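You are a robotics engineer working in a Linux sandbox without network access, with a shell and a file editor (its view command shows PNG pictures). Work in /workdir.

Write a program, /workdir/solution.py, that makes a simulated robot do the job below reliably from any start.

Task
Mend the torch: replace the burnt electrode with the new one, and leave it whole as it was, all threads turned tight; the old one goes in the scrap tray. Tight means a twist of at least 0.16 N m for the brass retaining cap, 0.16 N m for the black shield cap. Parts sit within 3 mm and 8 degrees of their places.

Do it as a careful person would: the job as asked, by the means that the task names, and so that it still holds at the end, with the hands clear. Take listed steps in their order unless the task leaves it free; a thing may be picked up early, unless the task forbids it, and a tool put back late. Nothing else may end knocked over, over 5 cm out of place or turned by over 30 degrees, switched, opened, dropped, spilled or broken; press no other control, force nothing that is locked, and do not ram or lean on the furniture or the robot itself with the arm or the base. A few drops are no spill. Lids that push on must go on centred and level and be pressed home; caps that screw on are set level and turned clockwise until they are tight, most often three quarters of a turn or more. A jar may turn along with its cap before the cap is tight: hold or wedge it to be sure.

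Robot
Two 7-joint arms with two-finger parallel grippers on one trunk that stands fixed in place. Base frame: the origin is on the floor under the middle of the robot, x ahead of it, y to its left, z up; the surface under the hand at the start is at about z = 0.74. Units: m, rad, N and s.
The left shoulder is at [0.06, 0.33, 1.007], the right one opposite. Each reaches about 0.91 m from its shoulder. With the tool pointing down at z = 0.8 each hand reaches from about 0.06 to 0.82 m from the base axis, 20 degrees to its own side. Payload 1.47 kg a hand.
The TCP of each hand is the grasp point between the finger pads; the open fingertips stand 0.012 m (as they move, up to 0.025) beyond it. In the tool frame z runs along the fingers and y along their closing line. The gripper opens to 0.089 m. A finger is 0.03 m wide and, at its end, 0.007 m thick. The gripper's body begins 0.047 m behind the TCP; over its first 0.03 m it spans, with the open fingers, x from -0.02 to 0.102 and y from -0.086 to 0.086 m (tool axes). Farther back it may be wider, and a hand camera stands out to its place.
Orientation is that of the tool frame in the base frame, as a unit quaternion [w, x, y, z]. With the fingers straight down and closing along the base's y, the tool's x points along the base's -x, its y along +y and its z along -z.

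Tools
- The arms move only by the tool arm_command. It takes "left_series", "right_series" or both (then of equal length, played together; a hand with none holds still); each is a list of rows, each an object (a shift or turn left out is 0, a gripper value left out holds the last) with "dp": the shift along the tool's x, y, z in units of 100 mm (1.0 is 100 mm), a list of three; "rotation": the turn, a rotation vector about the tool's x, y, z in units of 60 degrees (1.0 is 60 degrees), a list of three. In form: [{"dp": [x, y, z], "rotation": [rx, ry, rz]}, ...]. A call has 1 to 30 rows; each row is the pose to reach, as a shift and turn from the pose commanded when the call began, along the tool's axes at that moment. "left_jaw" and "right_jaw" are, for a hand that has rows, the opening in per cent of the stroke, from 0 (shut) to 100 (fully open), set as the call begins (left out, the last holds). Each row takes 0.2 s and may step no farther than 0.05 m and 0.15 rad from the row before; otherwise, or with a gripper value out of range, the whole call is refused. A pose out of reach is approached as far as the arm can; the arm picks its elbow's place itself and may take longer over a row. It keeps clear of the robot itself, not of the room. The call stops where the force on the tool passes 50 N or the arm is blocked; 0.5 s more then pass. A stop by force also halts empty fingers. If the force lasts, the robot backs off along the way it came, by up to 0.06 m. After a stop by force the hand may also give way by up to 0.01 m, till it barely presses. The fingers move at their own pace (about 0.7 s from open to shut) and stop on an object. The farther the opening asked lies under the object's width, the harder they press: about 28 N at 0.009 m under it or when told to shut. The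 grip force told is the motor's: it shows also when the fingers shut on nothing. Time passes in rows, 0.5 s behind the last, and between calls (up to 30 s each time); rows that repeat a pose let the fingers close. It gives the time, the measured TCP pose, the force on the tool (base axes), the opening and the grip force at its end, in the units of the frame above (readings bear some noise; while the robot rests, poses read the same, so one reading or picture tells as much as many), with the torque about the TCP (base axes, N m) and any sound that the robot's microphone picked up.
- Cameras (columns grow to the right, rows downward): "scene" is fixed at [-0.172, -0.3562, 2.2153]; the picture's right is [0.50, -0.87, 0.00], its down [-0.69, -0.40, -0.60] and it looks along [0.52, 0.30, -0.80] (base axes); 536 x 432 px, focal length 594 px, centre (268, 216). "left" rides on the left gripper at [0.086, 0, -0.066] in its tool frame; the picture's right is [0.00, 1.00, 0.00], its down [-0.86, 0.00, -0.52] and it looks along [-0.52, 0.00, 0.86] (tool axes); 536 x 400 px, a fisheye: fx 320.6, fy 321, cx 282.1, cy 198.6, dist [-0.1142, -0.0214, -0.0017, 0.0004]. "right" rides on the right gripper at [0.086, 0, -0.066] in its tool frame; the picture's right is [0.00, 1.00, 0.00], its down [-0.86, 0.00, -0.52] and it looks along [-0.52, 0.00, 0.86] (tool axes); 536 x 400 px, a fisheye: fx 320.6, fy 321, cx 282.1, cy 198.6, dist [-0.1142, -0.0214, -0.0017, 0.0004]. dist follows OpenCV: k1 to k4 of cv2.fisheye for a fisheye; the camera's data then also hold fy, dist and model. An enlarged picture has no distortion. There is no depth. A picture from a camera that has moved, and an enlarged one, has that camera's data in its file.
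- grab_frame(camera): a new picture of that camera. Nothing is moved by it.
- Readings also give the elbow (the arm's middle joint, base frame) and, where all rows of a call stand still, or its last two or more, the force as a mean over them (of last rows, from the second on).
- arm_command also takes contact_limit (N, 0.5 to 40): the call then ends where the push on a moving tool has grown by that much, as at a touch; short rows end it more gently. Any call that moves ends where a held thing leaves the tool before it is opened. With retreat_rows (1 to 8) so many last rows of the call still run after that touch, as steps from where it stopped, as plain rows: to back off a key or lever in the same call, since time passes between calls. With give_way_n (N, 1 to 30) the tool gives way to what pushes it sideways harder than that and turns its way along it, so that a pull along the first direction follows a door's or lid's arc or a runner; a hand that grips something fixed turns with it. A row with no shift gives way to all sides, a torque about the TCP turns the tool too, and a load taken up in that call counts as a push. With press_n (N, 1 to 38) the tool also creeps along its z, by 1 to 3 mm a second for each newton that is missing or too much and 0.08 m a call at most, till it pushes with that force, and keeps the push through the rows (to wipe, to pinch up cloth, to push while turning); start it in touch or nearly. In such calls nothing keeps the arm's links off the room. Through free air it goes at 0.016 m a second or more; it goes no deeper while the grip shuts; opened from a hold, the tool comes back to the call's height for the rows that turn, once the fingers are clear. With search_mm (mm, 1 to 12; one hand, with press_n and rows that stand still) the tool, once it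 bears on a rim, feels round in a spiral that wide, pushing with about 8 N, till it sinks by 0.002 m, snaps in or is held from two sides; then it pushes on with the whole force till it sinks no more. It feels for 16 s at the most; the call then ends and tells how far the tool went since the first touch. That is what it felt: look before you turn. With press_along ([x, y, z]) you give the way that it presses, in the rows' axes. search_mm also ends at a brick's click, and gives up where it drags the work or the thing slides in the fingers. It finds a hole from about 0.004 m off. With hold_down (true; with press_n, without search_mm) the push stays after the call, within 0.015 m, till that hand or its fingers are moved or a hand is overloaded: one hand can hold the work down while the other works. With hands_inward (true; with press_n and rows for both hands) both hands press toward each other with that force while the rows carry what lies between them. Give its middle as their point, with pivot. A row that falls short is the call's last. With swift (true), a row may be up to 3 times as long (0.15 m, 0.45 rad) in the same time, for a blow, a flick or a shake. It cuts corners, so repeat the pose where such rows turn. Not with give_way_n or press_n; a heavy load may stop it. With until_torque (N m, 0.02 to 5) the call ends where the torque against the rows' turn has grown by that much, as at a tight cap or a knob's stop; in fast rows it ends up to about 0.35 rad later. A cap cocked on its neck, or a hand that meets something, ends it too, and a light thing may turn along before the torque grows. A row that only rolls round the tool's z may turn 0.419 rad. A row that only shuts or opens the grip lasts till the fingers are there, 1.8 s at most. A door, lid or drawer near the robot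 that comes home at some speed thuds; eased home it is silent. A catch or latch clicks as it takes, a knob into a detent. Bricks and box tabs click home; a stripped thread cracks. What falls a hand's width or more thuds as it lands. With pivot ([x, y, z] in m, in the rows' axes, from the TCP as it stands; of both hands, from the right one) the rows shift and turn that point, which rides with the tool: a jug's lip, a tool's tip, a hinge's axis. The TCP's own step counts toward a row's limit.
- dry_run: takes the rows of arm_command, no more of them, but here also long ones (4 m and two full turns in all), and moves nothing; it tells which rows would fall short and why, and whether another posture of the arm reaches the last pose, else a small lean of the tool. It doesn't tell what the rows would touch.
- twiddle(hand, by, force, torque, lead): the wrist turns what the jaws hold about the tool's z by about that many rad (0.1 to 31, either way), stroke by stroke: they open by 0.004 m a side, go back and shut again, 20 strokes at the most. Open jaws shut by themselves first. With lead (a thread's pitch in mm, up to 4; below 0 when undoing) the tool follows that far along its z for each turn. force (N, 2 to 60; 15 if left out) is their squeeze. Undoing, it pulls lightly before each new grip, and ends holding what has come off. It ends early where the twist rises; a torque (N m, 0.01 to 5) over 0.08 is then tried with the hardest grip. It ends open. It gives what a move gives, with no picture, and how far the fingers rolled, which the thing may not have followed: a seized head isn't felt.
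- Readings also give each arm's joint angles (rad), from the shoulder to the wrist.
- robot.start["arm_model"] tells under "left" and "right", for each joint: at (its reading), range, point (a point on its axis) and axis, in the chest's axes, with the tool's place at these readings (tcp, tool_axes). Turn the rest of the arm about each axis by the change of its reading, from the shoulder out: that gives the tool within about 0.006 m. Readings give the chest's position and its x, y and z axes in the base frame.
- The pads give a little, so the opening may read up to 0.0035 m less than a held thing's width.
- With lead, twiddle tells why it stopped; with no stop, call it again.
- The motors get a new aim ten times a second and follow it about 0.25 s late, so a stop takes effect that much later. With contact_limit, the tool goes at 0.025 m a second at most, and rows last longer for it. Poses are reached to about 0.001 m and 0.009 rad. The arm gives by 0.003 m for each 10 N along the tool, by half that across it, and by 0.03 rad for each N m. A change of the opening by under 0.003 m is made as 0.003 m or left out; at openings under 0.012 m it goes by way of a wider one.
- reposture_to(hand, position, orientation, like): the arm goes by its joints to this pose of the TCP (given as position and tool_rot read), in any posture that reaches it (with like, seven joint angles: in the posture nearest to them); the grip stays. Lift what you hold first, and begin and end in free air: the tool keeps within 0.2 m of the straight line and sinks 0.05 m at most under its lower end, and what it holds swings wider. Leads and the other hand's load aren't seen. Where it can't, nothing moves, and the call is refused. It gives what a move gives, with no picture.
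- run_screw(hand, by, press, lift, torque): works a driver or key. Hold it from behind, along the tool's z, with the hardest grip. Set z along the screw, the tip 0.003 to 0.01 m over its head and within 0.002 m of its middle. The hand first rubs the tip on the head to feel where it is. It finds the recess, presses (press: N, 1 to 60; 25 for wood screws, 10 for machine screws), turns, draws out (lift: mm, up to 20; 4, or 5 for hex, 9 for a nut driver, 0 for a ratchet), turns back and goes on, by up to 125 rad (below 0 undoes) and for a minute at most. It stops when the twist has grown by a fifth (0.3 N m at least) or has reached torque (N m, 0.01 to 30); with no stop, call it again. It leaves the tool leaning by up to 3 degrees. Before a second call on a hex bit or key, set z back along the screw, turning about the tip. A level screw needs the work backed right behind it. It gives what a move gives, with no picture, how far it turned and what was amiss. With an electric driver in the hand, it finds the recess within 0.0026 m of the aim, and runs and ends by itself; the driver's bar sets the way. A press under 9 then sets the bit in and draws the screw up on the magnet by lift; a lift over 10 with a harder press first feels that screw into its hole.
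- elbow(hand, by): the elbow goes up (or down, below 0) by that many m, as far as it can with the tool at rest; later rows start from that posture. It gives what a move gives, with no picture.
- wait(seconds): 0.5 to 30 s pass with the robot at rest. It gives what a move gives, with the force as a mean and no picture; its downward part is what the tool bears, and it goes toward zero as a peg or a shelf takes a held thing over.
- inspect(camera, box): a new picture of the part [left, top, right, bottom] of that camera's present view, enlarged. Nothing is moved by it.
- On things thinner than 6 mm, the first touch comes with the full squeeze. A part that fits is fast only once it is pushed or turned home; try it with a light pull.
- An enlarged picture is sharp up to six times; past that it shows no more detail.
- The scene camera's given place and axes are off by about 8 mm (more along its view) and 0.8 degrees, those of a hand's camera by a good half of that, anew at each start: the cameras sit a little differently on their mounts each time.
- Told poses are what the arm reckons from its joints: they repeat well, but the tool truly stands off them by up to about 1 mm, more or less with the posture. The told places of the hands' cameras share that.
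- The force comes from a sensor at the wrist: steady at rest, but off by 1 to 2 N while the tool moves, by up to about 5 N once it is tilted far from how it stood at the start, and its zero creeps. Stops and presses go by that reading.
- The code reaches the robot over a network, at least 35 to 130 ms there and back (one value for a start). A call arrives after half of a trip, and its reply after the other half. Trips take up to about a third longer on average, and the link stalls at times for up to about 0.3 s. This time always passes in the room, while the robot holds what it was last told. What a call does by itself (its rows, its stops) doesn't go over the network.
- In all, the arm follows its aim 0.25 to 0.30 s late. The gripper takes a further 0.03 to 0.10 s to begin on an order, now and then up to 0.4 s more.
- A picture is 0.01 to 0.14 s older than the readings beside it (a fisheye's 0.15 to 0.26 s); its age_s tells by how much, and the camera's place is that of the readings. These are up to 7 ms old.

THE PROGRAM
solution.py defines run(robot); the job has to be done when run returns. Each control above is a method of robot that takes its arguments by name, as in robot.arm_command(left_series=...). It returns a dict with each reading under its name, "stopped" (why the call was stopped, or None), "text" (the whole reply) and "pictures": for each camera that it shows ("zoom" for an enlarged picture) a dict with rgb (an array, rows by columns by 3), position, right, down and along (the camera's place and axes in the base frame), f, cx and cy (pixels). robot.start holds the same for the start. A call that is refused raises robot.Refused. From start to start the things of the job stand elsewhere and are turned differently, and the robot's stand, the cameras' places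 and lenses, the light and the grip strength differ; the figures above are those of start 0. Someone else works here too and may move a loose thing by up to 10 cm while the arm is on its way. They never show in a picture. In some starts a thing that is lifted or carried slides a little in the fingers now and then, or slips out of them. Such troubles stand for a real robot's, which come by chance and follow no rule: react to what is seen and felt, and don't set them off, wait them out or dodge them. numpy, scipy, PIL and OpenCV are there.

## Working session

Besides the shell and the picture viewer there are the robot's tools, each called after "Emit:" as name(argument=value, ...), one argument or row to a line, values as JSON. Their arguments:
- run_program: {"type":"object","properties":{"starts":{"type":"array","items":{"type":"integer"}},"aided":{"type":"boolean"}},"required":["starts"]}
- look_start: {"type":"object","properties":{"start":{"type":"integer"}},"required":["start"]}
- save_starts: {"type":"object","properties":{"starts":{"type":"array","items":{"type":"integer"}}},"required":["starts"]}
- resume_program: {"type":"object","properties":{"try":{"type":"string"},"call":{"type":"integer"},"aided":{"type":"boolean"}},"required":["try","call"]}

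Start 0 reads:
t: 0.0
left_position: [0.4028, 0.2279, 1.0721]
left_tool_rot: [0.0, 0.0, 1.0, 0.0]
left_force: [0.0, 0.0, 0.0]
left_wrist_torque: [0.0, 0.0, 0.0]
left_gripper_width: 0.0887
left_gripper_force: 0.1
left_joint angles: [0.417, -0.414, -0.101, 2.14, -0.042, 1.412, -2.81]
left_elbow: [-0.0019, 0.3631, 1.296]
right_position: [0.3804, -0.0935, 1.1238]
right_tool_rot: [0.0, 0.0, 1.0, 0.001]
right_force: [0.0, 0.0, 0.0]
right_wrist_torque: [0.0, 0.0, 0.0]
right_gripper_width: 0.0887
right_gripper_force: 0.0
right_joint angles: [0.827, -0.258, -0.161, 1.855, -0.04, 1.539, -2.466]
right_elbow: [0.049, -0.3538, 1.3039]
chest position: [0.0001, 0.0, 1.007]
chest axes: [[1.0, 0.0, 0.0], [0.0, 1.0, 0.0], [0.0, 0.0, 1.0]]
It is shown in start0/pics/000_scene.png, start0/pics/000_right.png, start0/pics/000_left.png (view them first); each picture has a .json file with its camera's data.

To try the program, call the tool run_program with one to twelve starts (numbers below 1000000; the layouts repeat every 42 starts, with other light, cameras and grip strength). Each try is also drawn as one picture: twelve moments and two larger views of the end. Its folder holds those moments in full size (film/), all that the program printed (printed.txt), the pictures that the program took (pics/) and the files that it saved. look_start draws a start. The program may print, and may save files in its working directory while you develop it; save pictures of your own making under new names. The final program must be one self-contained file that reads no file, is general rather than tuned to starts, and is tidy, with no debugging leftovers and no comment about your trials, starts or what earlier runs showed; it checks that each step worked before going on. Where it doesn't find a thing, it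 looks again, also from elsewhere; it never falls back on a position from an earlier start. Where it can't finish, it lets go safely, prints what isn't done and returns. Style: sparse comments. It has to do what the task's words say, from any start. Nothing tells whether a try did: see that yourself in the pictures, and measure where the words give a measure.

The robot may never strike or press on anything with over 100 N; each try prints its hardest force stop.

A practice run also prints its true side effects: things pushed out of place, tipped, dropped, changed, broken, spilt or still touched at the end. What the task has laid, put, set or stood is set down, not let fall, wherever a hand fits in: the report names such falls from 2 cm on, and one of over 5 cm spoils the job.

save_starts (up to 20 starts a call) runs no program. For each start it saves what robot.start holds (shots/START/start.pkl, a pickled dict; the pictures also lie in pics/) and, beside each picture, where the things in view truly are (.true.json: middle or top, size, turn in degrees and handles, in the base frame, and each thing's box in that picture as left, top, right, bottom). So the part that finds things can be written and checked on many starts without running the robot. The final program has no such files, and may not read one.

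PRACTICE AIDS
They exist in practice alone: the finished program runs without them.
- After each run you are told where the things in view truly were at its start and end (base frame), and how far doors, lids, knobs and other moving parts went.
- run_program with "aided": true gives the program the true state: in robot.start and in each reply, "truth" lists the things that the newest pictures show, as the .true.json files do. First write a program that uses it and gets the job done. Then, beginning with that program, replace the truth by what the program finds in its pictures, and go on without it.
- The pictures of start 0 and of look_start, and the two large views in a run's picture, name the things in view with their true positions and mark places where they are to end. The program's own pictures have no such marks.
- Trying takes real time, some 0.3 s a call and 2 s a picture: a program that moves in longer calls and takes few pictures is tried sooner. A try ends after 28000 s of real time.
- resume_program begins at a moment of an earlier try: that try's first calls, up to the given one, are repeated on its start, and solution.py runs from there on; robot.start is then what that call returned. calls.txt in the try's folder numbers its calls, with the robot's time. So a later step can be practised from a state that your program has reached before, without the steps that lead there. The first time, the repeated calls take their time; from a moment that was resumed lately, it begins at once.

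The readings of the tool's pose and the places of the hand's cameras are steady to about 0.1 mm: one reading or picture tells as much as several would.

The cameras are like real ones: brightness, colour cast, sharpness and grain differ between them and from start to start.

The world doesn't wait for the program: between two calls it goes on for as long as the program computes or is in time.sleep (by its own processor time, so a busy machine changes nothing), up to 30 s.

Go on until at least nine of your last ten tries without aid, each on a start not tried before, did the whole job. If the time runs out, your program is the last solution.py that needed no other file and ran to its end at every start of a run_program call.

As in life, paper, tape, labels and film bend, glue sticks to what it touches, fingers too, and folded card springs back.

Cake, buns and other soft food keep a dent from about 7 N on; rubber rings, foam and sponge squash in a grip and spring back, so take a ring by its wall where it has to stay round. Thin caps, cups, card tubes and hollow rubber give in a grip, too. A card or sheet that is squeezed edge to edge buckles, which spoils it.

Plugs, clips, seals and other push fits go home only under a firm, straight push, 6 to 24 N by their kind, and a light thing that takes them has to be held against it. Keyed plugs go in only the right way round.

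```bash
cd /workdir; ls -laR . | head -50; cat start0/pics/*.json
```

```text
.:
total 16
drwxr-xr-x  4 agent agent 4096 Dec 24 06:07 .
drwxr-xr-x 22 root  root  4096 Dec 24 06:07 ..
drwxr-xr-x  2 agent agent 4096 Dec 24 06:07 pics
drwxr-xr-x  3 agent agent 4096 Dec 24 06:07 start0

./pics:
total 8
drwxr-xr-x 2 agent agent 4096 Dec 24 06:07 .
drwxr-xr-x 4 agent agent 4096 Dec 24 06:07 ..

./start0:
total 12
drwxr-xr-x 3 agent agent 4096 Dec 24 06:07 .
drwxr-xr-x 4 agent agent 4096 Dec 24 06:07 ..
drwxr-xr-x 2 agent agent 4096 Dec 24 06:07 pics

./start0/pics:
total 852
drwxr-xr-x 2 agent agent   4096 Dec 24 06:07 .
drwxr-xr-x 3 agent agent   4096 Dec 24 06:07 ..
-rw-r--r-- 1 agent agent    269 Jan  1  1970 000_left.json
-rw-r--r-- 1 agent agent 302425 Jan  1  1970 000_left.png
-rw-r--r-- 1 agent agent    267 Jan  1  1970 000_right.json
-rw-r--r-- 1 agent agent 253137 Jan  1  1970 000_right.png
-rw-r--r-- 1 agent agent    198 Jan  1  1970 000_scene.json
-rw-r--r-- 1 agent agent 292967 Jan  1  1970 000_scene.png
{"position": [0.3159, 0.2277, 1.1385], "right": [-0.0001, 1.0, 0.0002], "down": [0.856, -0.0, 0.5169], "along": [0.5169, 0.0002, -0.856], "f": 320.6, "cx": 282.1, "cy": 198.6, "fy": 321.0, "dist": [-0.1142, -0.0214, -0.0017, 0.0004], "model": "fisheye", "age_s": 0.174}{"position": [0.2926, -0.094, 1.1887], "right": [0.0008, 1.0, 0.0007], "down": [0.856, -0.001, 0.517], "along": [0.517, 0.0002, -0.856], "f": 320.6, "cx": 282.1, "cy": 198.6, "fy": 321.0, "dist": [-0.1142, -0.0214, -0.0017, 0.0004], "model": "fisheye", "age_s": 0.21}{"position": [-0.172, -0.3562, 2.2153], "right": [0.4982, -0.867, 0.0], "down": [-0.6906, -0.3968, -0.6047], "along": [0.5243, 0.3013, -0.7965], "f": 593.5, "cx": 268.0, "cy": 216.0, "age_s": 0.035}
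```

View /workdir/start0/pics/000_scene.png

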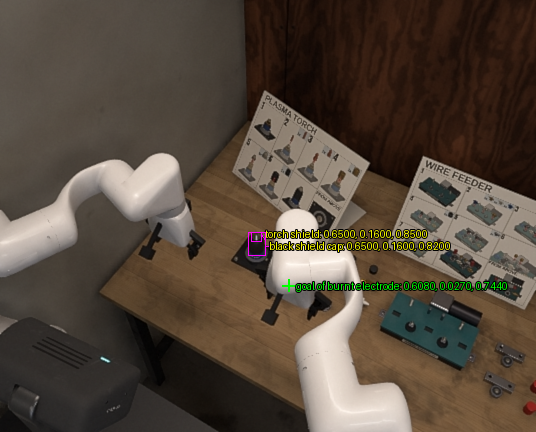

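View /workdir/start0/pics/000_right.png

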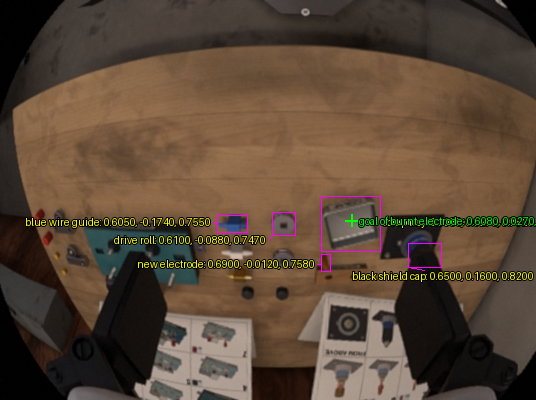

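View /workdir/start0/pics/000_left.png

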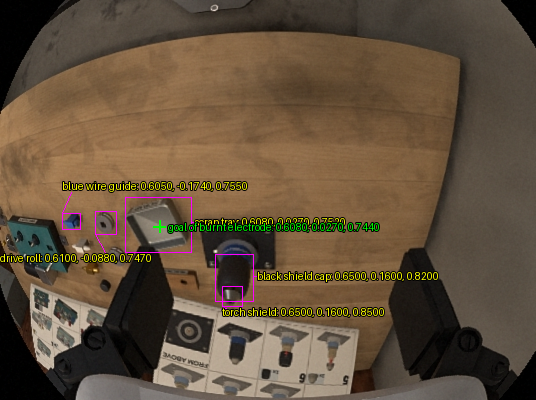

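Emit:
save_starts(
  starts=[0,1,2,3,4,5,6,7,8,9,10,11,12,13,14,15,16,17,18,19],
)

```text
shots/0: start.pkl, pics/000_scene.true.json, pics/000_right.true.json, pics/000_left.true.json
shots/1: start.pkl, pics/000_scene.true.json, pics/000_right.true.json, pics/000_left.true.json
shots/2: start.pkl, pics/000_scene.true.json, pics/000_right.true.json, pics/000_left.true.json
shots/3: start.pkl, pics/000_scene.true.json, pics/000_right.true.json, pics/000_left.true.json
shots/4: start.pkl, pics/000_scene.true.json, pics/000_right.true.json, pics/000_left.true.json
shots/5: start.pkl, pics/000_scene.true.json, pics/000_right.true.json, pics/000_left.true.json
shots/6: start.pkl, pics/000_scene.true.json, pics/000_right.true.json, pics/000_left.true.json
shots/7: start.pkl, pics/000_scene.true.json, pics/000_right.true.json, pics/000_left.true.json
shots/8: start.pkl, pics/000_scene.true.json, pics/000_right.true.json, pics/000_left.true.json
shots/9: start.pkl, pics/000_scene.true.json, pics/000_right.true.json, pics/000_left.true.json
shots/10: start.pkl, pics/000_scene.true.json, pics/000_right.true.json, pics/000_left.true.json
shots/11: start.pkl, pics/000_scene.true.json, pics/000_right.true.json, pics/000_left.true.json
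shots/12: start.pkl, pics/000_scene.true.json, pics/000_right.true.json, pics/000_left.true.json
shots/13: start.pkl, pics/000_scene.true.json, pics/000_right.true.json, pics/000_left.true.json
shots/14: start.pkl, pics/000_scene.true.json, pics/000_right.true.json, pics/000_left.true.json
shots/15: start.pkl, pics/000_scene.true.json, pics/000_right.true.json, pics/000_left.true.json
shots/16: start.pkl, pics/000_scene.true.json, pics/000_right.true.json, pics/000_left.true.json
shots/17: start.pkl, pics/000_scene.true.json, pics/000_right.true.json, pics/000_left.true.json
shots/18: start.pkl, pics/000_scene.true.json, pics/000_right.true.json, pics/000_left.true.json
shots/19: start.pkl, pics/000_scene.true.json, pics/000_right.true.json, pics/000_left.true.json
```

Emit:
look_start(
  start=1,
)

```text
t: 0.0
left_position: [0.4065, 0.2953, 1.0584]
left_tool_rot: [0.002, 0.001, 1.0, 0.001]
left_force: [0.0, 0.0, 0.0]
left_wrist_torque: [0.0, 0.0, 0.0]
left_gripper_width: 0.0887
left_gripper_force: 0.1
left_joint angles: [0.569, -0.487, -0.368, 2.204, -0.173, 1.395, -2.871]
left_elbow: [-0.0091, 0.396, 1.2889]
right_position: [0.3904, -0.0284, 1.0638]
right_tool_rot: [-0.001, 0.0, 1.0, 0.0]
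right_force: [0.0, 0.0, 0.0]
right_wrist_torque: [0.0, 0.0, 0.0]
right_gripper_width: 0.0887
right_gripper_force: 0.1
right_joint angles: [0.639, -0.11, 0.094, 1.883, 0.01, 1.368, -2.41]
right_elbow: [0.0729, -0.3139, 1.304]
chest position: [-0.0002, 0.0002, 1.0069]
chest axes: [[1.0, -0.0002, 0.0], [0.0002, 1.0, 0.0], [0.0, 0.0, 1.0]]
pictures: runs/002_start1/pics/000_scene.png, runs/002_start1/pics/000_right.png, runs/002_start1/pics/000_left.png
```

```bash
cd /workdir; ls shots/0 shots/0/pics; for c in scene left right; do echo == $c; cat shots/0/pics/000_$c.true.json; echo; done; python3 -c "
import pickle
s=pickle.load(open('shots/0/start.pkl','rb'))
for k,v in s.items():
    if k!='pictures': print(k, repr(v)[:3000])
for k,v in s['pictures'].items(): print(k, {a:(b if a!='rgb' else b.shape) for a,b in v.items()})
"; nproc; free -g; python3 -c "import cv2,scipy,numpy;print(cv2.__version__,scipy.__version__,numpy.__version__)"; pip list 2>/dev/null
```

```text
shots/0:
pics
start.pkl

shots/0/pics:
000_left.json
000_left.png
000_left.true.json
000_right.json
000_right.png
000_right.true.json
000_scene.json
000_scene.png
000_scene.true.json
== scene
{"time_s": 0.0, "things": [{"name": "new electrode", "centre": [0.69, -0.012, 0.758], "size": [0.012, 0.012, 0.036], "yaw": -116.0, "tilt": 0, "foot_top_z": [0.74, 0.776]}, {"name": "torch shield", "centre": [0.65, 0.16, 0.85], "size": [0.033, 0.033, 0.031], "yaw": -90.0, "tilt": 0, "foot_top_z": [0.834, 0.865], "box": [251, 232, 261, 241]}, {"name": "black shield cap", "centre": [0.65, 0.16, 0.82], "size": [0.048, 0.048, 0.054], "yaw": -90.0, "tilt": 0, "foot_top_z": [0.793, 0.847], "box": [248, 232, 265, 255]}, {"name": "plasma scrap", "top": [0.608, 0.027, 0.744], "size": [0.084, 0.074], "yaw": -74.0}, {"name": "scrap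 tray", "centre": [0.608, 0.027, 0.752], "size": [0.09, 0.08, 0.025], "yaw": -74.0, "tilt": 0, "foot_top_z": [0.74, 0.765]}, {"name": "blue wire guide", "centre": [0.605, -0.174, 0.755], "size": [0.048, 0.014, 0.03], "yaw": -90.0, "tilt": 0, "foot_top_z": [0.74, 0.77]}, {"name": "drive roll", "centre": [0.61, -0.088, 0.747], "size": [0.04, 0.04, 0.014], "yaw": -90.0, "tilt": 0, "foot_top_z": [0.74, 0.754]}]}
== left
{"time_s": 0.0, "things": [{"name": "new electrode", "centre": [0.69, -0.012, 0.758], "size": [0.012, 0.012, 0.036], "yaw": -116.0, "tilt": 0, "foot_top_z": [0.74, 0.776]}, {"name": "torch shield", "centre": [0.65, 0.16, 0.85], "size": [0.033, 0.033, 0.031], "yaw": -90.0, "tilt": 0, "foot_top_z": [0.834, 0.865], "box": [222, 286, 242, 306]}, {"name": "black shield cap", "centre": [0.65, 0.16, 0.82], "size": [0.048, 0.048, 0.054], "yaw": -90.0, "tilt": 0, "foot_top_z": [0.793, 0.847], "box": [215, 254, 253, 301]}, {"name": "plasma scrap", "top": [0.608, 0.027, 0.744], "size": [0.084, 0.074], "yaw": -74.0}, {"name": "scrap tray", "centre": [0.608, 0.027, 0.752], "size": [0.09, 0.08, 0.025], "yaw": -74.0, "tilt": 0, "foot_top_z": [0.74, 0.765], "box": [125, 197, 191, 252]}, {"name": "blue wire guide", "centre": [0.605, -0.174, 0.755], "size": [0.048, 0.014, 0.03], "yaw": -90.0, "tilt": 0, "foot_top_z": [0.74, 0.77], "box": [62, 213, 80, 229]}, {"name": "drive roll", "centre": [0.61, -0.088, 0.747], "size": [0.04, 0.04, 0.014], "yaw": -90.0, "tilt": 0, "foot_top_z": [0.74, 0.754], "box": [95, 211, 116, 234]}]}
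== right
{"time_s": 0.0, "things": [{"name": "new electrode", "centre": [0.69, -0.012, 0.758], "size": [0.012, 0.012, 0.036], "yaw": -116.0, "tilt": 0, "foot_top_z": [0.74, 0.776], "box": [321, 254, 330, 271]}, {"name": "torch shield", "centre": [0.65, 0.16, 0.85], "size": [0.033, 0.033, 0.031], "yaw": -90.0, "tilt": 0, "foot_top_z": [0.834, 0.865]}, {"name": "black shield cap", "centre": [0.65, 0.16, 0.82], "size": [0.048, 0.048, 0.054], "yaw": -90.0, "tilt": 0, "foot_top_z": [0.793, 0.847], "box": [408, 243, 441, 267]}, {"name": "plasma scrap", "top": [0.608, 0.027, 0.744], "size": [0.084, 0.074], "yaw": -74.0}, {"name": "scrap tray", "centre": [0.608, 0.027, 0.752], "size": [0.09, 0.08, 0.025], "yaw": -74.0, "tilt": 0, "foot_top_z": [0.74, 0.765], "box": [321, 196, 380, 251]}, {"name": "blue wire guide", "centre": [0.605, -0.174, 0.755], "size": [0.048, 0.014, 0.03], "yaw": -90.0, "tilt": 0, "foot_top_z": [0.74, 0.77], "box": [217, 215, 247, 232]}, {"name": "drive roll", "centre": [0.61, -0.088, 0.747], "size": [0.04, 0.04, 0.014], "yaw": -90.0, "tilt": 0, "foot_top_z": [0.74, 0.754], "box": [272, 212, 295, 235]}]}
stopped None
text 't: 0.0\nleft_position: [0.4028, 0.2279, 1.0721]\nleft_tool_rot: [0.0, 0.0, 1.0, 0.0]\nleft_force: [0.0, 0.0, 0.0]\nleft_wrist_torque: [0.0, 0.0, 0.0]\nleft_gripper_width: 0.0887\nleft_gripper_force: 0.1\nleft_joint angles: [0.417, -0.414, -0.101, 2.14, -0.042, 1.412, -2.81]\nleft_elbow: [-0.0019, 0.3631, 1.296]\nright_position: [0.3804, -0.0935, 1.1238]\nright_tool_rot: [0.0, 0.0, 1.0, 0.001]\nright_force: [0.0, 0.0, 0.0]\nright_wrist_torque: [0.0, 0.0, 0.0]\nright_gripper_width: 0.0887\nright_gripper_force: 0.0\nright_joint angles: [0.827, -0.258, -0.161, 1.855, -0.04, 1.539, -2.466]\nright_elbow: [0.049, -0.3538, 1.3039]\nchest position: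 [0.0001, 0.0, 1.007]\nchest axes: [[1.0, 0.0, 0.0], [0.0, 1.0, 0.0], [0.0, 0.0, 1.0]]'
t 0.0
left_position [0.4028, 0.2279, 1.0721]
left_tool_rot [0.0, 0.0, 1.0, 0.0]
left_force [0.0, 0.0, 0.0]
left_wrist_torque [0.0, 0.0, 0.0]
left_gripper_width 0.0887
left_gripper_force 0.1
left_joint angles [0.417, -0.414, -0.101, 2.14, -0.042, 1.412, -2.81]
left_elbow [-0.0019, 0.3631, 1.296]
right_position [0.3804, -0.0935, 1.1238]
right_tool_rot [0.0, 0.0, 1.0, 0.001]
right_force [0.0, 0.0, 0.0]
right_wrist_torque [0.0, 0.0, 0.0]
right_gripper_width 0.0887
right_gripper_force 0.0
right_joint angles [0.827, -0.258, -0.161, 1.855, -0.04, 1.539, -2.466]
right_elbow [0.049, -0.3538, 1.3039]
chest position [0.0001, 0.0, 1.007]
chest axes [[1.0, 0.0, 0.0], [0.0, 1.0, 0.0], [0.0, 0.0, 1.0]]
arm_model {'left': {'at': [0.41731, -0.41364, -0.10158, 2.14047, -0.04224, 1.41249, -2.81085], 'range': [[-3.05433, 3.05433], [-2.02458, 2.05949], [-3.05433, 3.05433], [-0.05236, 3.15905], [-3.05433, 3.05433], [-1.65806, 3.10669], [-3.05433, 3.05433]], 'point': [[0.06, 0.33, 0.0], [0.06, 0.33, 0.0], [-0.0477, 0.3777, 0.2683], [-0.0018, 0.3632, 0.2893], [0.3307, 0.2525, 0.3119], [0.3307, 0.2525, 0.3119], [0.4026, 0.2279, 0.215]], 'axis': [[0.0, 0.0, -1.0], [0.4053, 0.9142, 0.0], [0.3675, -0.1629, -0.9156], [0.3183, 0.9471, -0.0408], [-0.9341, 0.3206, 0.1571], [0.3248, 0.9458, 0.0008], [-0.0007, -0.0006, 1.0]], 'slides': [False, False, False, False, False, False, False], 'tcp': [0.4027, 0.228, 0.0652], 'tool_axes': [[-1.0, 0.0, -0.0007], [0.0, 1.0, 0.0006], [0.0007, 0.0006, -1.0]]}, 'right': {'at': [0.82746, -0.25796, -0.1597, 1.85563, -0.04032, 1.53973, -2.46685], 'range': [[-3.05433, 3.05433], [-2.02458, 2.05949], [-3.05433, 3.05433], [-0.05236, 3.15905], [-3.05433, 3.05433], [-1.65806, 3.10669], [-3.05433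, 3.05433]], 'point': [[0.06, -0.33, 0.0], [0.06, -0.33, 0.0], [0.0094, -0.385, 0.2833], [0.0495, -0.3538, 0.2965], [0.3207, -0.1411, 0.3637], [0.3207, -0.1411, 0.3637], [0.3802, -0.0936, 0.2668]], 'axis': [[0.0, 0.0, 1.0], [-0.7362, 0.6768, 0.0], [-0.1727, -0.1879, 0.9669], [-0.6227, 0.7814, 0.0406], [0.7809, 0.6239, -0.0299], [-0.6242, 0.7813, 0.0003], [0.0008, 0.001, -1.0]], 'slides': [False, False, False, False, False, False, False], 'tcp': [0.3803, -0.0935, 0.117], 'tool_axes': [[-1.0, 0.0007, -0.0008], [0.0007, 1.0, 0.001], [0.0008, 0.001, -1.0]]}}
scene {'position': array([-0.172 , -0.3562,  2.2153]), 'right': array([ 0.4982, -0.867 ,  0.    ]), 'down': array([-0.6906, -0.3968, -0.6047]), 'along': array([ 0.5243,  0.3013, -0.7965]), 'f': 593.5, 'cx': 268.0, 'cy': 216.0, 'age_s': 0.035, 'rgb': (432, 536, 3)}
right {'position': array([ 0.2926, -0.094 ,  1.1887]), 'right': array([8.e-04, 1.e+00, 7.e-04]), 'down': array([ 0.856, -0.001,  0.517]), 'along': array([ 5.17e-01,  2.00e-04, -8.56e-01]), 'f': 320.6, 'cx': 282.1, 'cy': 198.6, 'fy': 321.0, 'dist': array([-0.1142, -0.0214, -0.0017,  0.0004]), 'model': 'fisheye', 'age_s': 0.21, 'rgb': (400, 536, 3)}
left {'position': array([0.3159, 0.2277, 1.1385]), 'right': array([-1.e-04,  1.e+00,  2.e-04]), 'down': array([ 0.856 , -0.    ,  0.5169]), 'along': array([ 5.169e-01,  2.000e-04, -8.560e-01]), 'f': 320.6, 'cx': 282.1, 'cy': 198.6, 'fy': 321.0, 'dist': array([-0.1142, -0.0214, -0.0017,  0.0004]), 'model': 'fisheye', 'age_s': 0.174, 'rgb': (400, 536, 3)}
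2
               total        used        free      shared  buff/cache   available
Mem:               3           0           3           0           0           3
Swap:              0           0           0
4.12.0 1.16.1 2.3.5
```

View /workdir/runs/002_start1/pics/000_scene.png

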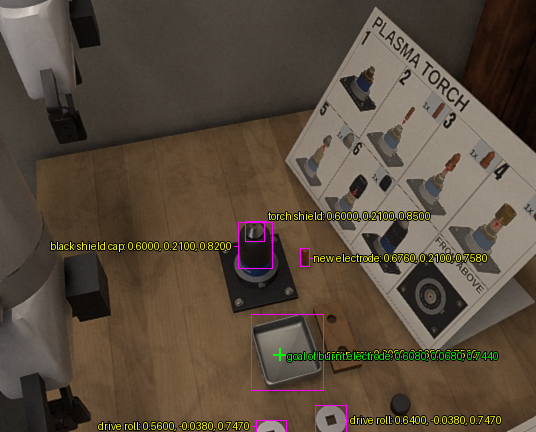

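Emit:
save_starts(
  starts=[20,21,22,23,24,25,26,27,28,29,30,31,32,33,34,35,36,37,38,39],
)

```text
shots/20: start.pkl, pics/000_scene.true.json, pics/000_right.true.json, pics/000_left.true.json
shots/21: start.pkl, pics/000_scene.true.json, pics/000_right.true.json, pics/000_left.true.json
shots/22: start.pkl, pics/000_scene.true.json, pics/000_right.true.json, pics/000_left.true.json
shots/23: start.pkl, pics/000_scene.true.json, pics/000_right.true.json, pics/000_left.true.json
shots/24: start.pkl, pics/000_scene.true.json, pics/000_right.true.json, pics/000_left.true.json
shots/25: start.pkl, pics/000_scene.true.json, pics/000_right.true.json, pics/000_left.true.json
shots/26: start.pkl, pics/000_scene.true.json, pics/000_right.true.json, pics/000_left.true.json
shots/27: start.pkl, pics/000_scene.true.json, pics/000_right.true.json, pics/000_left.true.json
shots/28: start.pkl, pics/000_scene.true.json, pics/000_right.true.json, pics/000_left.true.json
shots/29: start.pkl, pics/000_scene.true.json, pics/000_right.true.json, pics/000_left.true.json
shots/30: start.pkl, pics/000_scene.true.json, pics/000_right.true.json, pics/000_left.true.json
shots/31: start.pkl, pics/000_scene.true.json, pics/000_right.true.json, pics/000_left.true.json
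shots/32: start.pkl, pics/000_scene.true.json, pics/000_right.true.json, pics/000_left.true.json
shots/33: start.pkl, pics/000_scene.true.json, pics/000_right.true.json, pics/000_left.true.json
shots/34: start.pkl, pics/000_scene.true.json, pics/000_right.true.json, pics/000_left.true.json
shots/35: start.pkl, pics/000_scene.true.json, pics/000_right.true.json, pics/000_left.true.json
shots/36: start.pkl, pics/000_scene.true.json, pics/000_right.true.json, pics/000_left.true.json
shots/37: start.pkl, pics/000_scene.true.json, pics/000_right.true.json, pics/000_left.true.json
shots/38: start.pkl, pics/000_scene.true.json, pics/000_right.true.json, pics/000_left.true.json
shots/39: start.pkl, pics/000_scene.true.json, pics/000_right.true.json, pics/000_left.true.json
```

Emit:
save_starts(
  starts=[40,41,42,43,84,85],
)

```text
shots/40: start.pkl, pics/000_scene.true.json, pics/000_right.true.json, pics/000_left.true.json
shots/41: start.pkl, pics/000_scene.true.json, pics/000_right.true.json, pics/000_left.true.json
shots/42: start.pkl, pics/000_scene.true.json, pics/000_right.true.json, pics/000_left.true.json
shots/43: start.pkl, pics/000_scene.true.json, pics/000_right.true.json, pics/000_left.true.json
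shots/84: start.pkl, pics/000_scene.true.json, pics/000_right.true.json, pics/000_left.true.json
shots/85: start.pkl, pics/000_scene.true.json, pics/000_right.true.json, pics/000_left.true.json
```

```bash
cd /workdir; cat > tools_list.py <<'E'
import pickle,json,os,numpy as np
for s in sorted(map(int,os.listdir('shots'))):
    st=pickle.load(open(f'shots/{s}/start.pkl','rb'))
    T={}
    for c in ['scene','left','right']:
        for t in json.load(open(f'shots/{s}/pics/000_{c}.true.json'))['things']:
            T.setdefault(t['name'],t)
    p=st['pictures']['scene']
    def g(n):
        t=T.get(n)
        return None if t is None else (t.get('centre',t.get('top')),t['yaw'])
    print(s,'cap',g('black shield cap'),'el',g('new electrode'),'tray',g('scrap tray'),'L',st['left_position'],'R',st['right_position'],'cam',p['position'],p['f'])
    print('    ',[k for k in T if k not in('black shield cap','new electrode','scrap tray','plasma scrap','torch shield')])
E
python3 tools_list.py
```

```text
0 cap ([0.65, 0.16, 0.82], -90.0) el ([0.69, -0.012, 0.758], -116.0) tray ([0.608, 0.027, 0.752], -74.0) L [0.4028, 0.2279, 1.0721] R [0.3804, -0.0935, 1.1238] cam [-0.172  -0.3562  2.2153] 593.5
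     ['blue wire guide', 'drive roll']
1 cap ([0.6, 0.21, 0.82], -90.0) el ([0.676, 0.21, 0.758], 14.0) tray ([0.608, 0.068, 0.752], -88.0) L [0.4065, 0.2953, 1.0584] R [0.3904, -0.0284, 1.0638] cam [ 0.5082 -0.2764  1.5378] 593.5
     ['drive roll', 'blue wire guide', 'white wire guide', 'brass wire guide']
2 cap ([0.6, 0.16, 0.82], -90.0) el ([0.649, 0.246, 0.758], 54.0) tray None L [0.3873, 0.2537, 1.1104] R [0.4603, -0.0468, 1.1262] cam [ 0.4987 -0.4633  1.4619] 580.3
     ['drive roll', 'blue wire guide', 'white wire guide', 'brass wire guide']
3 cap ([0.65, 0.21, 0.82], -90.0) el ([0.791, 0.169, 0.758], -123.0) tray None L [0.3561, 0.2948, 1.1268] R [0.3839, -0.0795, 1.1319] cam [ 0.3526 -0.8147  1.6006] 593.5
     ['blue wire guide', 'drive roll']
4 cap ([0.6, 0.16, 0.82], -90.0) el ([0.587, 0.248, 0.758], -15.0) tray ([0.591, 0.03, 0.752], 100.0) L [0.379, 0.2658, 1.0663] R [0.4842, -0.0959, 1.0787] cam [0.3699 0.076  1.7178] 554.7
     ['blue wire guide', 'drive roll', 'white wire guide', 'brass wire guide', 'black roll knob']
5 cap ([0.6, 0.16, 0.82], -90.0) el ([0.528, 0.106, 0.758], -151.0) tray ([0.589, 0.006, 0.752], -88.0) L [0.475, 0.3694, 1.1312] R [0.3846, -0.0719, 1.0651] cam [0.4486 0.3669 1.7077] 593.5
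     ['drive roll', 'blue wire guide', 'white wire guide', 'brass wire guide']
6 cap ([0.65, 0.16, 0.82], -90.0) el ([0.791, 0.014, 0.758], 175.0) tray ([0.591, 0.027, 0.752], -122.0) L [0.3451, 0.1853, 1.1296] R [0.4396, -0.1459, 1.0497] cam [0.4027 0.0125 1.7596] 497.7
     ['blue wire guide', 'drive roll', 'white wire guide', 'brass wire guide']
7 cap ([0.7, 0.26, 0.82], -90.0) el ([0.841, 0.157, 0.758], -135.0) tray ([0.597, 0.119, 0.752], -81.0) L [0.3229, 0.2217, 1.1503] R [0.4607, -0.0371, 1.1116] cam [0.2063 0.4568 1.5826] 593.5
     ['blue wire guide', 'drive roll', 'white wire guide']
8 cap ([0.6, 0.21, 0.82], -90.0) el ([0.694, -0.059, 0.758], -88.0) tray ([0.714, 0.224, 0.752], -88.0) L [0.455, 0.4225, 1.0545] R [0.386, -0.0694, 1.129] cam [ 0.4788 -0.3368  1.5583] 593.5
     ['blue wire guide', 'drive roll', 'white wire guide']
9 cap ([0.7, 0.21, 0.82], -90.0) el ([0.709, 0.139, 0.758], 120.0) tray ([0.581, 0.171, 0.752], -85.0) L [0.3981, 0.3305, 1.0885] R [0.3871, -0.0639, 1.0799] cam [ 0.4048 -0.6646  1.7825] 593.5
     ['blue wire guide', 'drive roll']
10 cap ([0.55, 0.16, 0.82], -90.0) el ([0.739, -0.005, 0.758], -32.0) tray ([0.523, 0.008, 0.752], -173.0) L [0.4001, 0.2327, 1.0791] R [0.3845, -0.0746, 1.0525] cam [0.3725 0.2639 1.7374] 553.5
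     ['drive roll', 'blue wire guide', 'white wire guide', 'brass wire guide', 'black roll knob']
11 cap ([0.55, 0.16, 0.82], -90.0) el ([0.657, 0.143, 0.758], 49.0) tray ([0.457, 0.034, 0.752], -107.0) L [0.4851, 0.33, 1.0782] R [0.3865, -0.0652, 1.0979] cam [ 0.1951 -0.0063  1.7032] 593.5
     ['drive roll', 'blue wire guide', 'white wire guide', 'brass wire guide']
12 cap ([0.65, 0.16, 0.82], -90.0) el ([0.77, 0.198, 0.758], -90.0) tray ([0.601, 0.023, 0.752], -96.0) L [0.4694, 0.3345, 1.108] R [0.4845, -0.0916, 1.0907] cam [ 0.5292 -0.4635  1.4788] 533.8
     ['blue wire guide', 'drive roll', 'white wire guide', 'brass wire guide']
13 cap ([0.55, 0.16, 0.82], -90.0) el ([0.647, 0.121, 0.758], -178.0) tray ([0.553, 0.018, 0.752], -66.0) L [0.4091, 0.3429, 1.1175] R [0.39, -0.0331, 1.0669] cam [-0.0778 -0.9071  1.8749] 593.5
     ['drive roll', 'blue wire guide', 'white wire guide', 'brass wire guide', 'black roll knob']
14 cap ([0.6, 0.26, 0.82], -90.0) el ([0.555, 0.361, 0.758], -99.0) tray ([0.55, 0.111, 0.752], 128.0) L [0.3785, 0.3677, 1.1024] R [0.3905, 0.0163, 1.1225] cam [ 0.3102 -0.3912  1.4069] 593.5
     ['blue wire guide', 'drive roll', 'white wire guide']
15 cap ([0.55, 0.16, 0.82], -90.0) el ([0.668, 0.053, 0.758], -64.0) tray ([0.684, 0.137, 0.752], 29.0) L [0.3981, 0.2346, 1.0813] R [0.382, -0.087, 1.0885] cam [ 0.3259 -0.3323  1.5779] 593.5
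     ['blue wire guide', 'drive roll', 'white wire guide', 'brass wire guide']
16 cap ([0.7, 0.16, 0.82], -90.0) el ([0.717, 0.25, 0.758], 50.0) tray ([0.61, 0.01, 0.752], -116.0) L [0.3892, 0.2505, 1.1058] R [0.3834, -0.0796, 1.0885] cam [ 0.0767 -0.6555  1.5833] 593.5
     ['blue wire guide', 'drive roll']
17 cap ([0.6, 0.16, 0.82], -90.0) el ([0.697, 0.182, 0.758], 82.0) tray ([0.589, 0.01, 0.752], -87.0) L [0.3537, 0.2989, 1.1068] R [0.3877, -0.0518, 1.0776] cam [ 0.4063 -0.4366  1.4452] 592.2
     ['drive roll', 'blue wire guide', 'white wire guide', 'brass wire guide']
18 cap ([0.65, 0.26, 0.82], -90.0) el ([0.664, 0.149, 0.758], 70.0) tray ([0.583, 0.109, 0.752], 87.0) L [0.3511, 0.3011, 1.1325] R [0.3884, -0.0454, 1.0666] cam [ 0.483  -0.3594  1.5212] 593.5
     ['blue wire guide', 'drive roll', 'white wire guide']
19 cap ([0.55, 0.16, 0.82], -90.0) el ([0.586, 0.035, 0.758], -152.0) tray ([0.465, 0.024, 0.752], -102.0) L [0.3398, 0.1942, 1.1384] R [0.3898, -0.04, 1.0898] cam [0.4019 0.339  1.7271] 593.5
     ['drive roll', 'blue wire guide', 'white wire guide', 'brass wire guide']
20 cap ([0.55, 0.16, 0.82], -90.0) el ([0.697, 0.198, 0.758], -77.0) tray ([0.524, 0.024, 0.752], 158.0) L [0.4169, 0.3334, 1.0441] R [0.3835, -0.0792, 1.0915] cam [0.3857 0.0356 1.7114] 475.5
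     ['drive roll', 'blue wire guide', 'white wire guide', 'brass wire guide']
21 cap ([0.55, 0.16, 0.82], -90.0) el ([0.711, -0.044, 0.758], -112.0) tray ([0.545, 0.003, 0.752], -106.0) L [0.3653, 0.2845, 1.1171] R [0.3798, -0.095, 1.0754] cam [ 0.3262 -0.3242  1.5601] 593.5
     ['blue wire guide', 'drive roll', 'white wire guide', 'brass wire guide', 'black roll knob']
22 cap ([0.65, 0.26, 0.82], -90.0) el ([0.804, 0.213, 0.758], -144.0) tray ([0.627, 0.115, 0.752], 50.0) L [0.4467, 0.4608, 1.108] R [0.3896, -0.0378, 1.0729] cam [ 0.4343 -0.2652  1.574 ] 593.5
     ['blue wire guide', 'drive roll', 'white wire guide']
23 cap ([0.7, 0.21, 0.82], -90.0) el ([0.775, 0.26, 0.758], 69.0) tray None L [0.437, 0.3061, 1.05] R [0.3174, -0.0425, 1.1439] cam [ 0.3805 -0.4206  1.4871] 593.5
     []
24 cap ([0.7, 0.21, 0.82], -90.0) el ([0.801, 0.174, 0.758], 4.0) tray ([0.657, 0.067, 0.752], 74.0) L [0.3874, 0.2535, 1.0648] R [0.3897, -0.0344, 1.0619] cam [ 0.3074 -0.2329  1.5742] 593.5
     ['blue wire guide', 'drive roll']
25 cap ([0.55, 0.16, 0.82], -90.0) el ([0.633, 0.11, 0.758], 92.0) tray ([0.503, 0.021, 0.752], -90.0) L [0.3593, 0.2916, 1.118] R [0.3807, -0.0913, 1.0777] cam [ 0.1246 -0.5702  1.1288] 593.5
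     ['blue wire guide', 'drive roll', 'white wire guide', 'brass wire guide', 'black roll knob']
26 cap ([0.7, 0.21, 0.82], -90.0) el ([0.561, 0.121, 0.758], -145.0) tray None L [0.3852, 0.2562, 1.0528] R [0.3859, -0.0664, 1.0721] cam [ 0.5747 -0.4044  1.5277] 586.1
     ['blue wire guide', 'drive roll']
27 cap ([0.6, 0.16, 0.82], -90.0) el ([0.701, 0.149, 0.758], 127.0) tray ([0.545, 0.023, 0.752], -67.0) L [0.3381, 0.1976, 1.111] R [0.3893, -0.0422, 1.0653] cam [ 0.2876 -0.4231  1.4479] 593.5
     ['drive roll', 'blue wire guide', 'white wire guide', 'brass wire guide']
28 cap ([0.7, 0.26, 0.82], -90.0) el ([0.713, 0.165, 0.758], -48.0) tray None L [0.4542, 0.4615, 1.1366] R [0.3917, -0.0037, 1.1452] cam [ 0.3453 -0.4103  1.3845] 593.5
     []
29 cap ([0.6, 0.26, 0.82], -90.0) el ([0.589, 0.142, 0.758], -37.0) tray ([0.508, 0.129, 0.752], -78.0) L [0.4251, 0.4278, 1.1242] R [0.4622, -0.027, 1.0978] cam [ 0.0712 -0.2203  1.5012] 593.5
     ['blue wire guide', 'drive roll', 'white wire guide', 'brass wire guide', 'black roll knob']
30 cap ([0.7, 0.26, 0.82], -90.0) el ([0.79, 0.043, 0.758], 126.0) tray None L [0.4839, 0.4066, 1.0697] R [0.3848, -0.0731, 1.1152] cam [ 0.5395 -0.4939  1.4542] 527.9
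     ['blue wire guide']
31 cap ([0.55, 0.16, 0.82], -90.0) el ([0.555, 0.044, 0.758], -120.0) tray ([0.437, 0.127, 0.752], -84.0) L [0.4048, 0.3607, 1.1336] R [0.3868, -0.0623, 1.0649] cam [-0.0348 -0.9869  1.8884] 593.5
     ['drive roll', 'blue wire guide', 'white wire guide', 'brass wire guide', 'black roll knob']
32 cap ([0.7, 0.26, 0.82], -90.0) el ([0.904, 0.157, 0.758], 51.0) tray ([0.637, 0.139, 0.752], -94.0) L [0.4006, 0.3533, 1.0642] R [0.3845, -0.0741, 1.1281] cam [ 0.3268 -0.426   1.4669] 593.5
     []
33 cap ([0.6, 0.21, 0.82], -90.0) el ([0.694, 0.193, 0.758], 88.0) tray ([0.519, 0.066, 0.752], -95.0) L [0.4481, 0.4002, 1.102] R [0.4622, -0.0227, 1.1337] cam [ 0.1752 -0.8071  2.103 ] 593.5
     ['drive roll', 'blue wire guide', 'white wire guide', 'brass wire guide']
34 cap ([0.55, 0.16, 0.82], -90.0) el ([0.449, 0.108, 0.758], -142.0) tray None L [0.4893, 0.3492, 1.1392] R [0.3881, -0.0533, 1.098] cam [0.2761 0.2163 1.7379] 502.4
     ['drive roll', 'blue wire guide', 'white wire guide', 'brass wire guide']
35 cap ([0.65, 0.16, 0.82], -90.0) el ([0.63, 0.252, 0.758], -160.0) tray ([0.582, 0.044, 0.752], 176.0) L [0.331, 0.2095, 1.1293] R [0.3868, -0.0612, 1.1005] cam [ 0.2677 -0.4112  1.4483] 593.5
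     ['drive roll', 'blue wire guide']
36 cap ([0.65, 0.21, 0.82], -90.0) el ([0.695, 0.013, 0.758], 158.0) tray ([0.522, 0.115, 0.752], -99.0) L [0.4229, 0.3258, 1.0629] R [0.3876, -0.0609, 1.0923] cam [ 0.2579 -0.4347  1.4632] 593.5
     ['blue wire guide', 'drive roll', 'white wire guide']
37 cap ([0.7, 0.21, 0.82], -90.0) el ([0.683, 0.121, 0.758], 38.0) tray ([0.586, 0.135, 0.752], -106.0) L [0.4205, 0.3295, 1.0588] R [0.4604, -0.047, 1.1253] cam [ 0.4216 -0.3342  1.6058] 593.5
     ['blue wire guide', 'drive roll']
38 cap ([0.7, 0.16, 0.82], -90.0) el ([0.815, 0.128, 0.758], 153.0) tray ([0.658, 0.022, 0.752], 7.0) L [0.478, 0.328, 1.0599] R [0.3841, -0.0756, 1.0704] cam [ 0.4028 -0.5239  1.3935] 565.3
     ['drive roll', 'blue wire guide']
39 cap ([0.65, 0.16, 0.82], -90.0) el ([0.682, 0.059, 0.758], -119.0) tray ([0.571, 0.064, 0.752], 136.0) L [0.4197, 0.2769, 1.0484] R [0.3854, -0.0695, 1.0546] cam [ 0.5136 -0.47    1.5122] 590.3
     ['drive roll', 'blue wire guide', 'white wire guide']
40 cap ([0.55, 0.16, 0.82], -90.0) el ([0.662, 0.171, 0.758], -179.0) tray ([0.467, 0.013, 0.752], -115.0) L [0.409, 0.3436, 1.0751] R [0.3829, -0.0846, 1.0759] cam [0.3433 0.3181 1.732 ] 546.3
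     ['drive roll', 'blue wire guide', 'white wire guide', 'brass wire guide', 'black roll knob']
41 cap ([0.6, 0.26, 0.82], -90.0) el ([0.624, 0.115, 0.758], 145.0) tray ([0.474, 0.215, 0.752], -64.0) L [0.3781, 0.3811, 1.0725] R [0.4619, -0.0263, 1.1238] cam [ 0.4027 -0.4623  1.8858] 593.5
     ['blue wire guide', 'drive roll', 'white wire guide', 'brass wire guide']
42 cap ([0.65, 0.16, 0.82], -90.0) el ([0.69, -0.012, 0.758], -116.0) tray None L [0.3438, 0.1882, 1.1204] R [0.37, -0.1281, 1.1146] cam [0.3571 0.1256 1.7484] 556.4
     ['blue wire guide', 'drive roll']
43 cap ([0.6, 0.21, 0.82], -90.0) el ([0.676, 0.21, 0.758], 14.0) tray None L [0.4142, 0.3387, 1.0784] R [0.3857, -0.0668, 1.1476] cam [ 0.327  -0.7759  1.5621] 593.5
     ['blue wire guide', 'drive roll']
84 cap ([0.65, 0.16, 0.82], -90.0) el ([0.69, -0.012, 0.758], -116.0) tray ([0.608, 0.027, 0.752], -74.0) L [0.4028, 0.2271, 1.0805] R [0.3857, -0.0682, 1.0543] cam [0.4021 0.3611 1.7   ] 593.5
     ['drive roll', 'blue wire guide', 'white wire guide']
85 cap ([0.6, 0.21, 0.82], -90.0) el ([0.676, 0.21, 0.758], 14.0) tray ([0.608, 0.068, 0.752], -88.0) L [0.3795, 0.2652, 1.1084] R [0.4621, -0.0133, 1.1007] cam [ 0.4467 -0.4042  1.3844] 561.3
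     ['drive roll', 'blue wire guide', 'white wire guide', 'brass wire guide', 'black roll knob']
```

```bash
cd /workdir; mkdir -p v; cat > mont.py <<'E'
import sys,cv2,numpy as np
def mont(files,cols,out,scale=1.0,labels=None):
    ims=[cv2.imread(f) if isinstance(f,str) else f for f in files]
    h=max(i.shape[0] for i in ims); w=max(i.shape[1] for i in ims)
    rows=(len(ims)+cols-1)//cols
    M=np.zeros((rows*h,cols*w,3),np.uint8)
    for k,i in enumerate(ims):
        i=i.copy()
        if labels: cv2.putText(i,str(labels[k]),(4,16),0,0.55,(0,255,255),2)
        M[k//cols*h:k//cols*h+i.shape[0],k%cols*w:k%cols*w+i.shape[1]]=i
    if scale!=1: M=cv2.resize(M,None,fx=scale,fy=scale,interpolation=cv2.INTER_AREA if scale<1 else cv2.INTER_CUBIC)
    cv2.imwrite(out,M)
if __name__=='__main__':
    mont(sys.argv[4:],int(sys.argv[2]),sys.argv[1],float(sys.argv[3]),labels=[f.split('/')[-1][:-4] for f in sys.argv[4:]])
E
python3 -c "
from mont import *
import pickle
def g(s,c): return pickle.load(open(f'shots/{s}/start.pkl','rb'))['pictures'][c]['rgb'][:,:,::-1]
S=[1,2,4,5,6,8,10,12,14]
mont([g(s,'scene') for s in S],3,'v/a.png',1,S)
S=[1,2,4,5,6,8,10,12,14]
mont([g(s,'left') for s in S],3,'v/b.png',1,S)
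"
```

```text
(no output)
```

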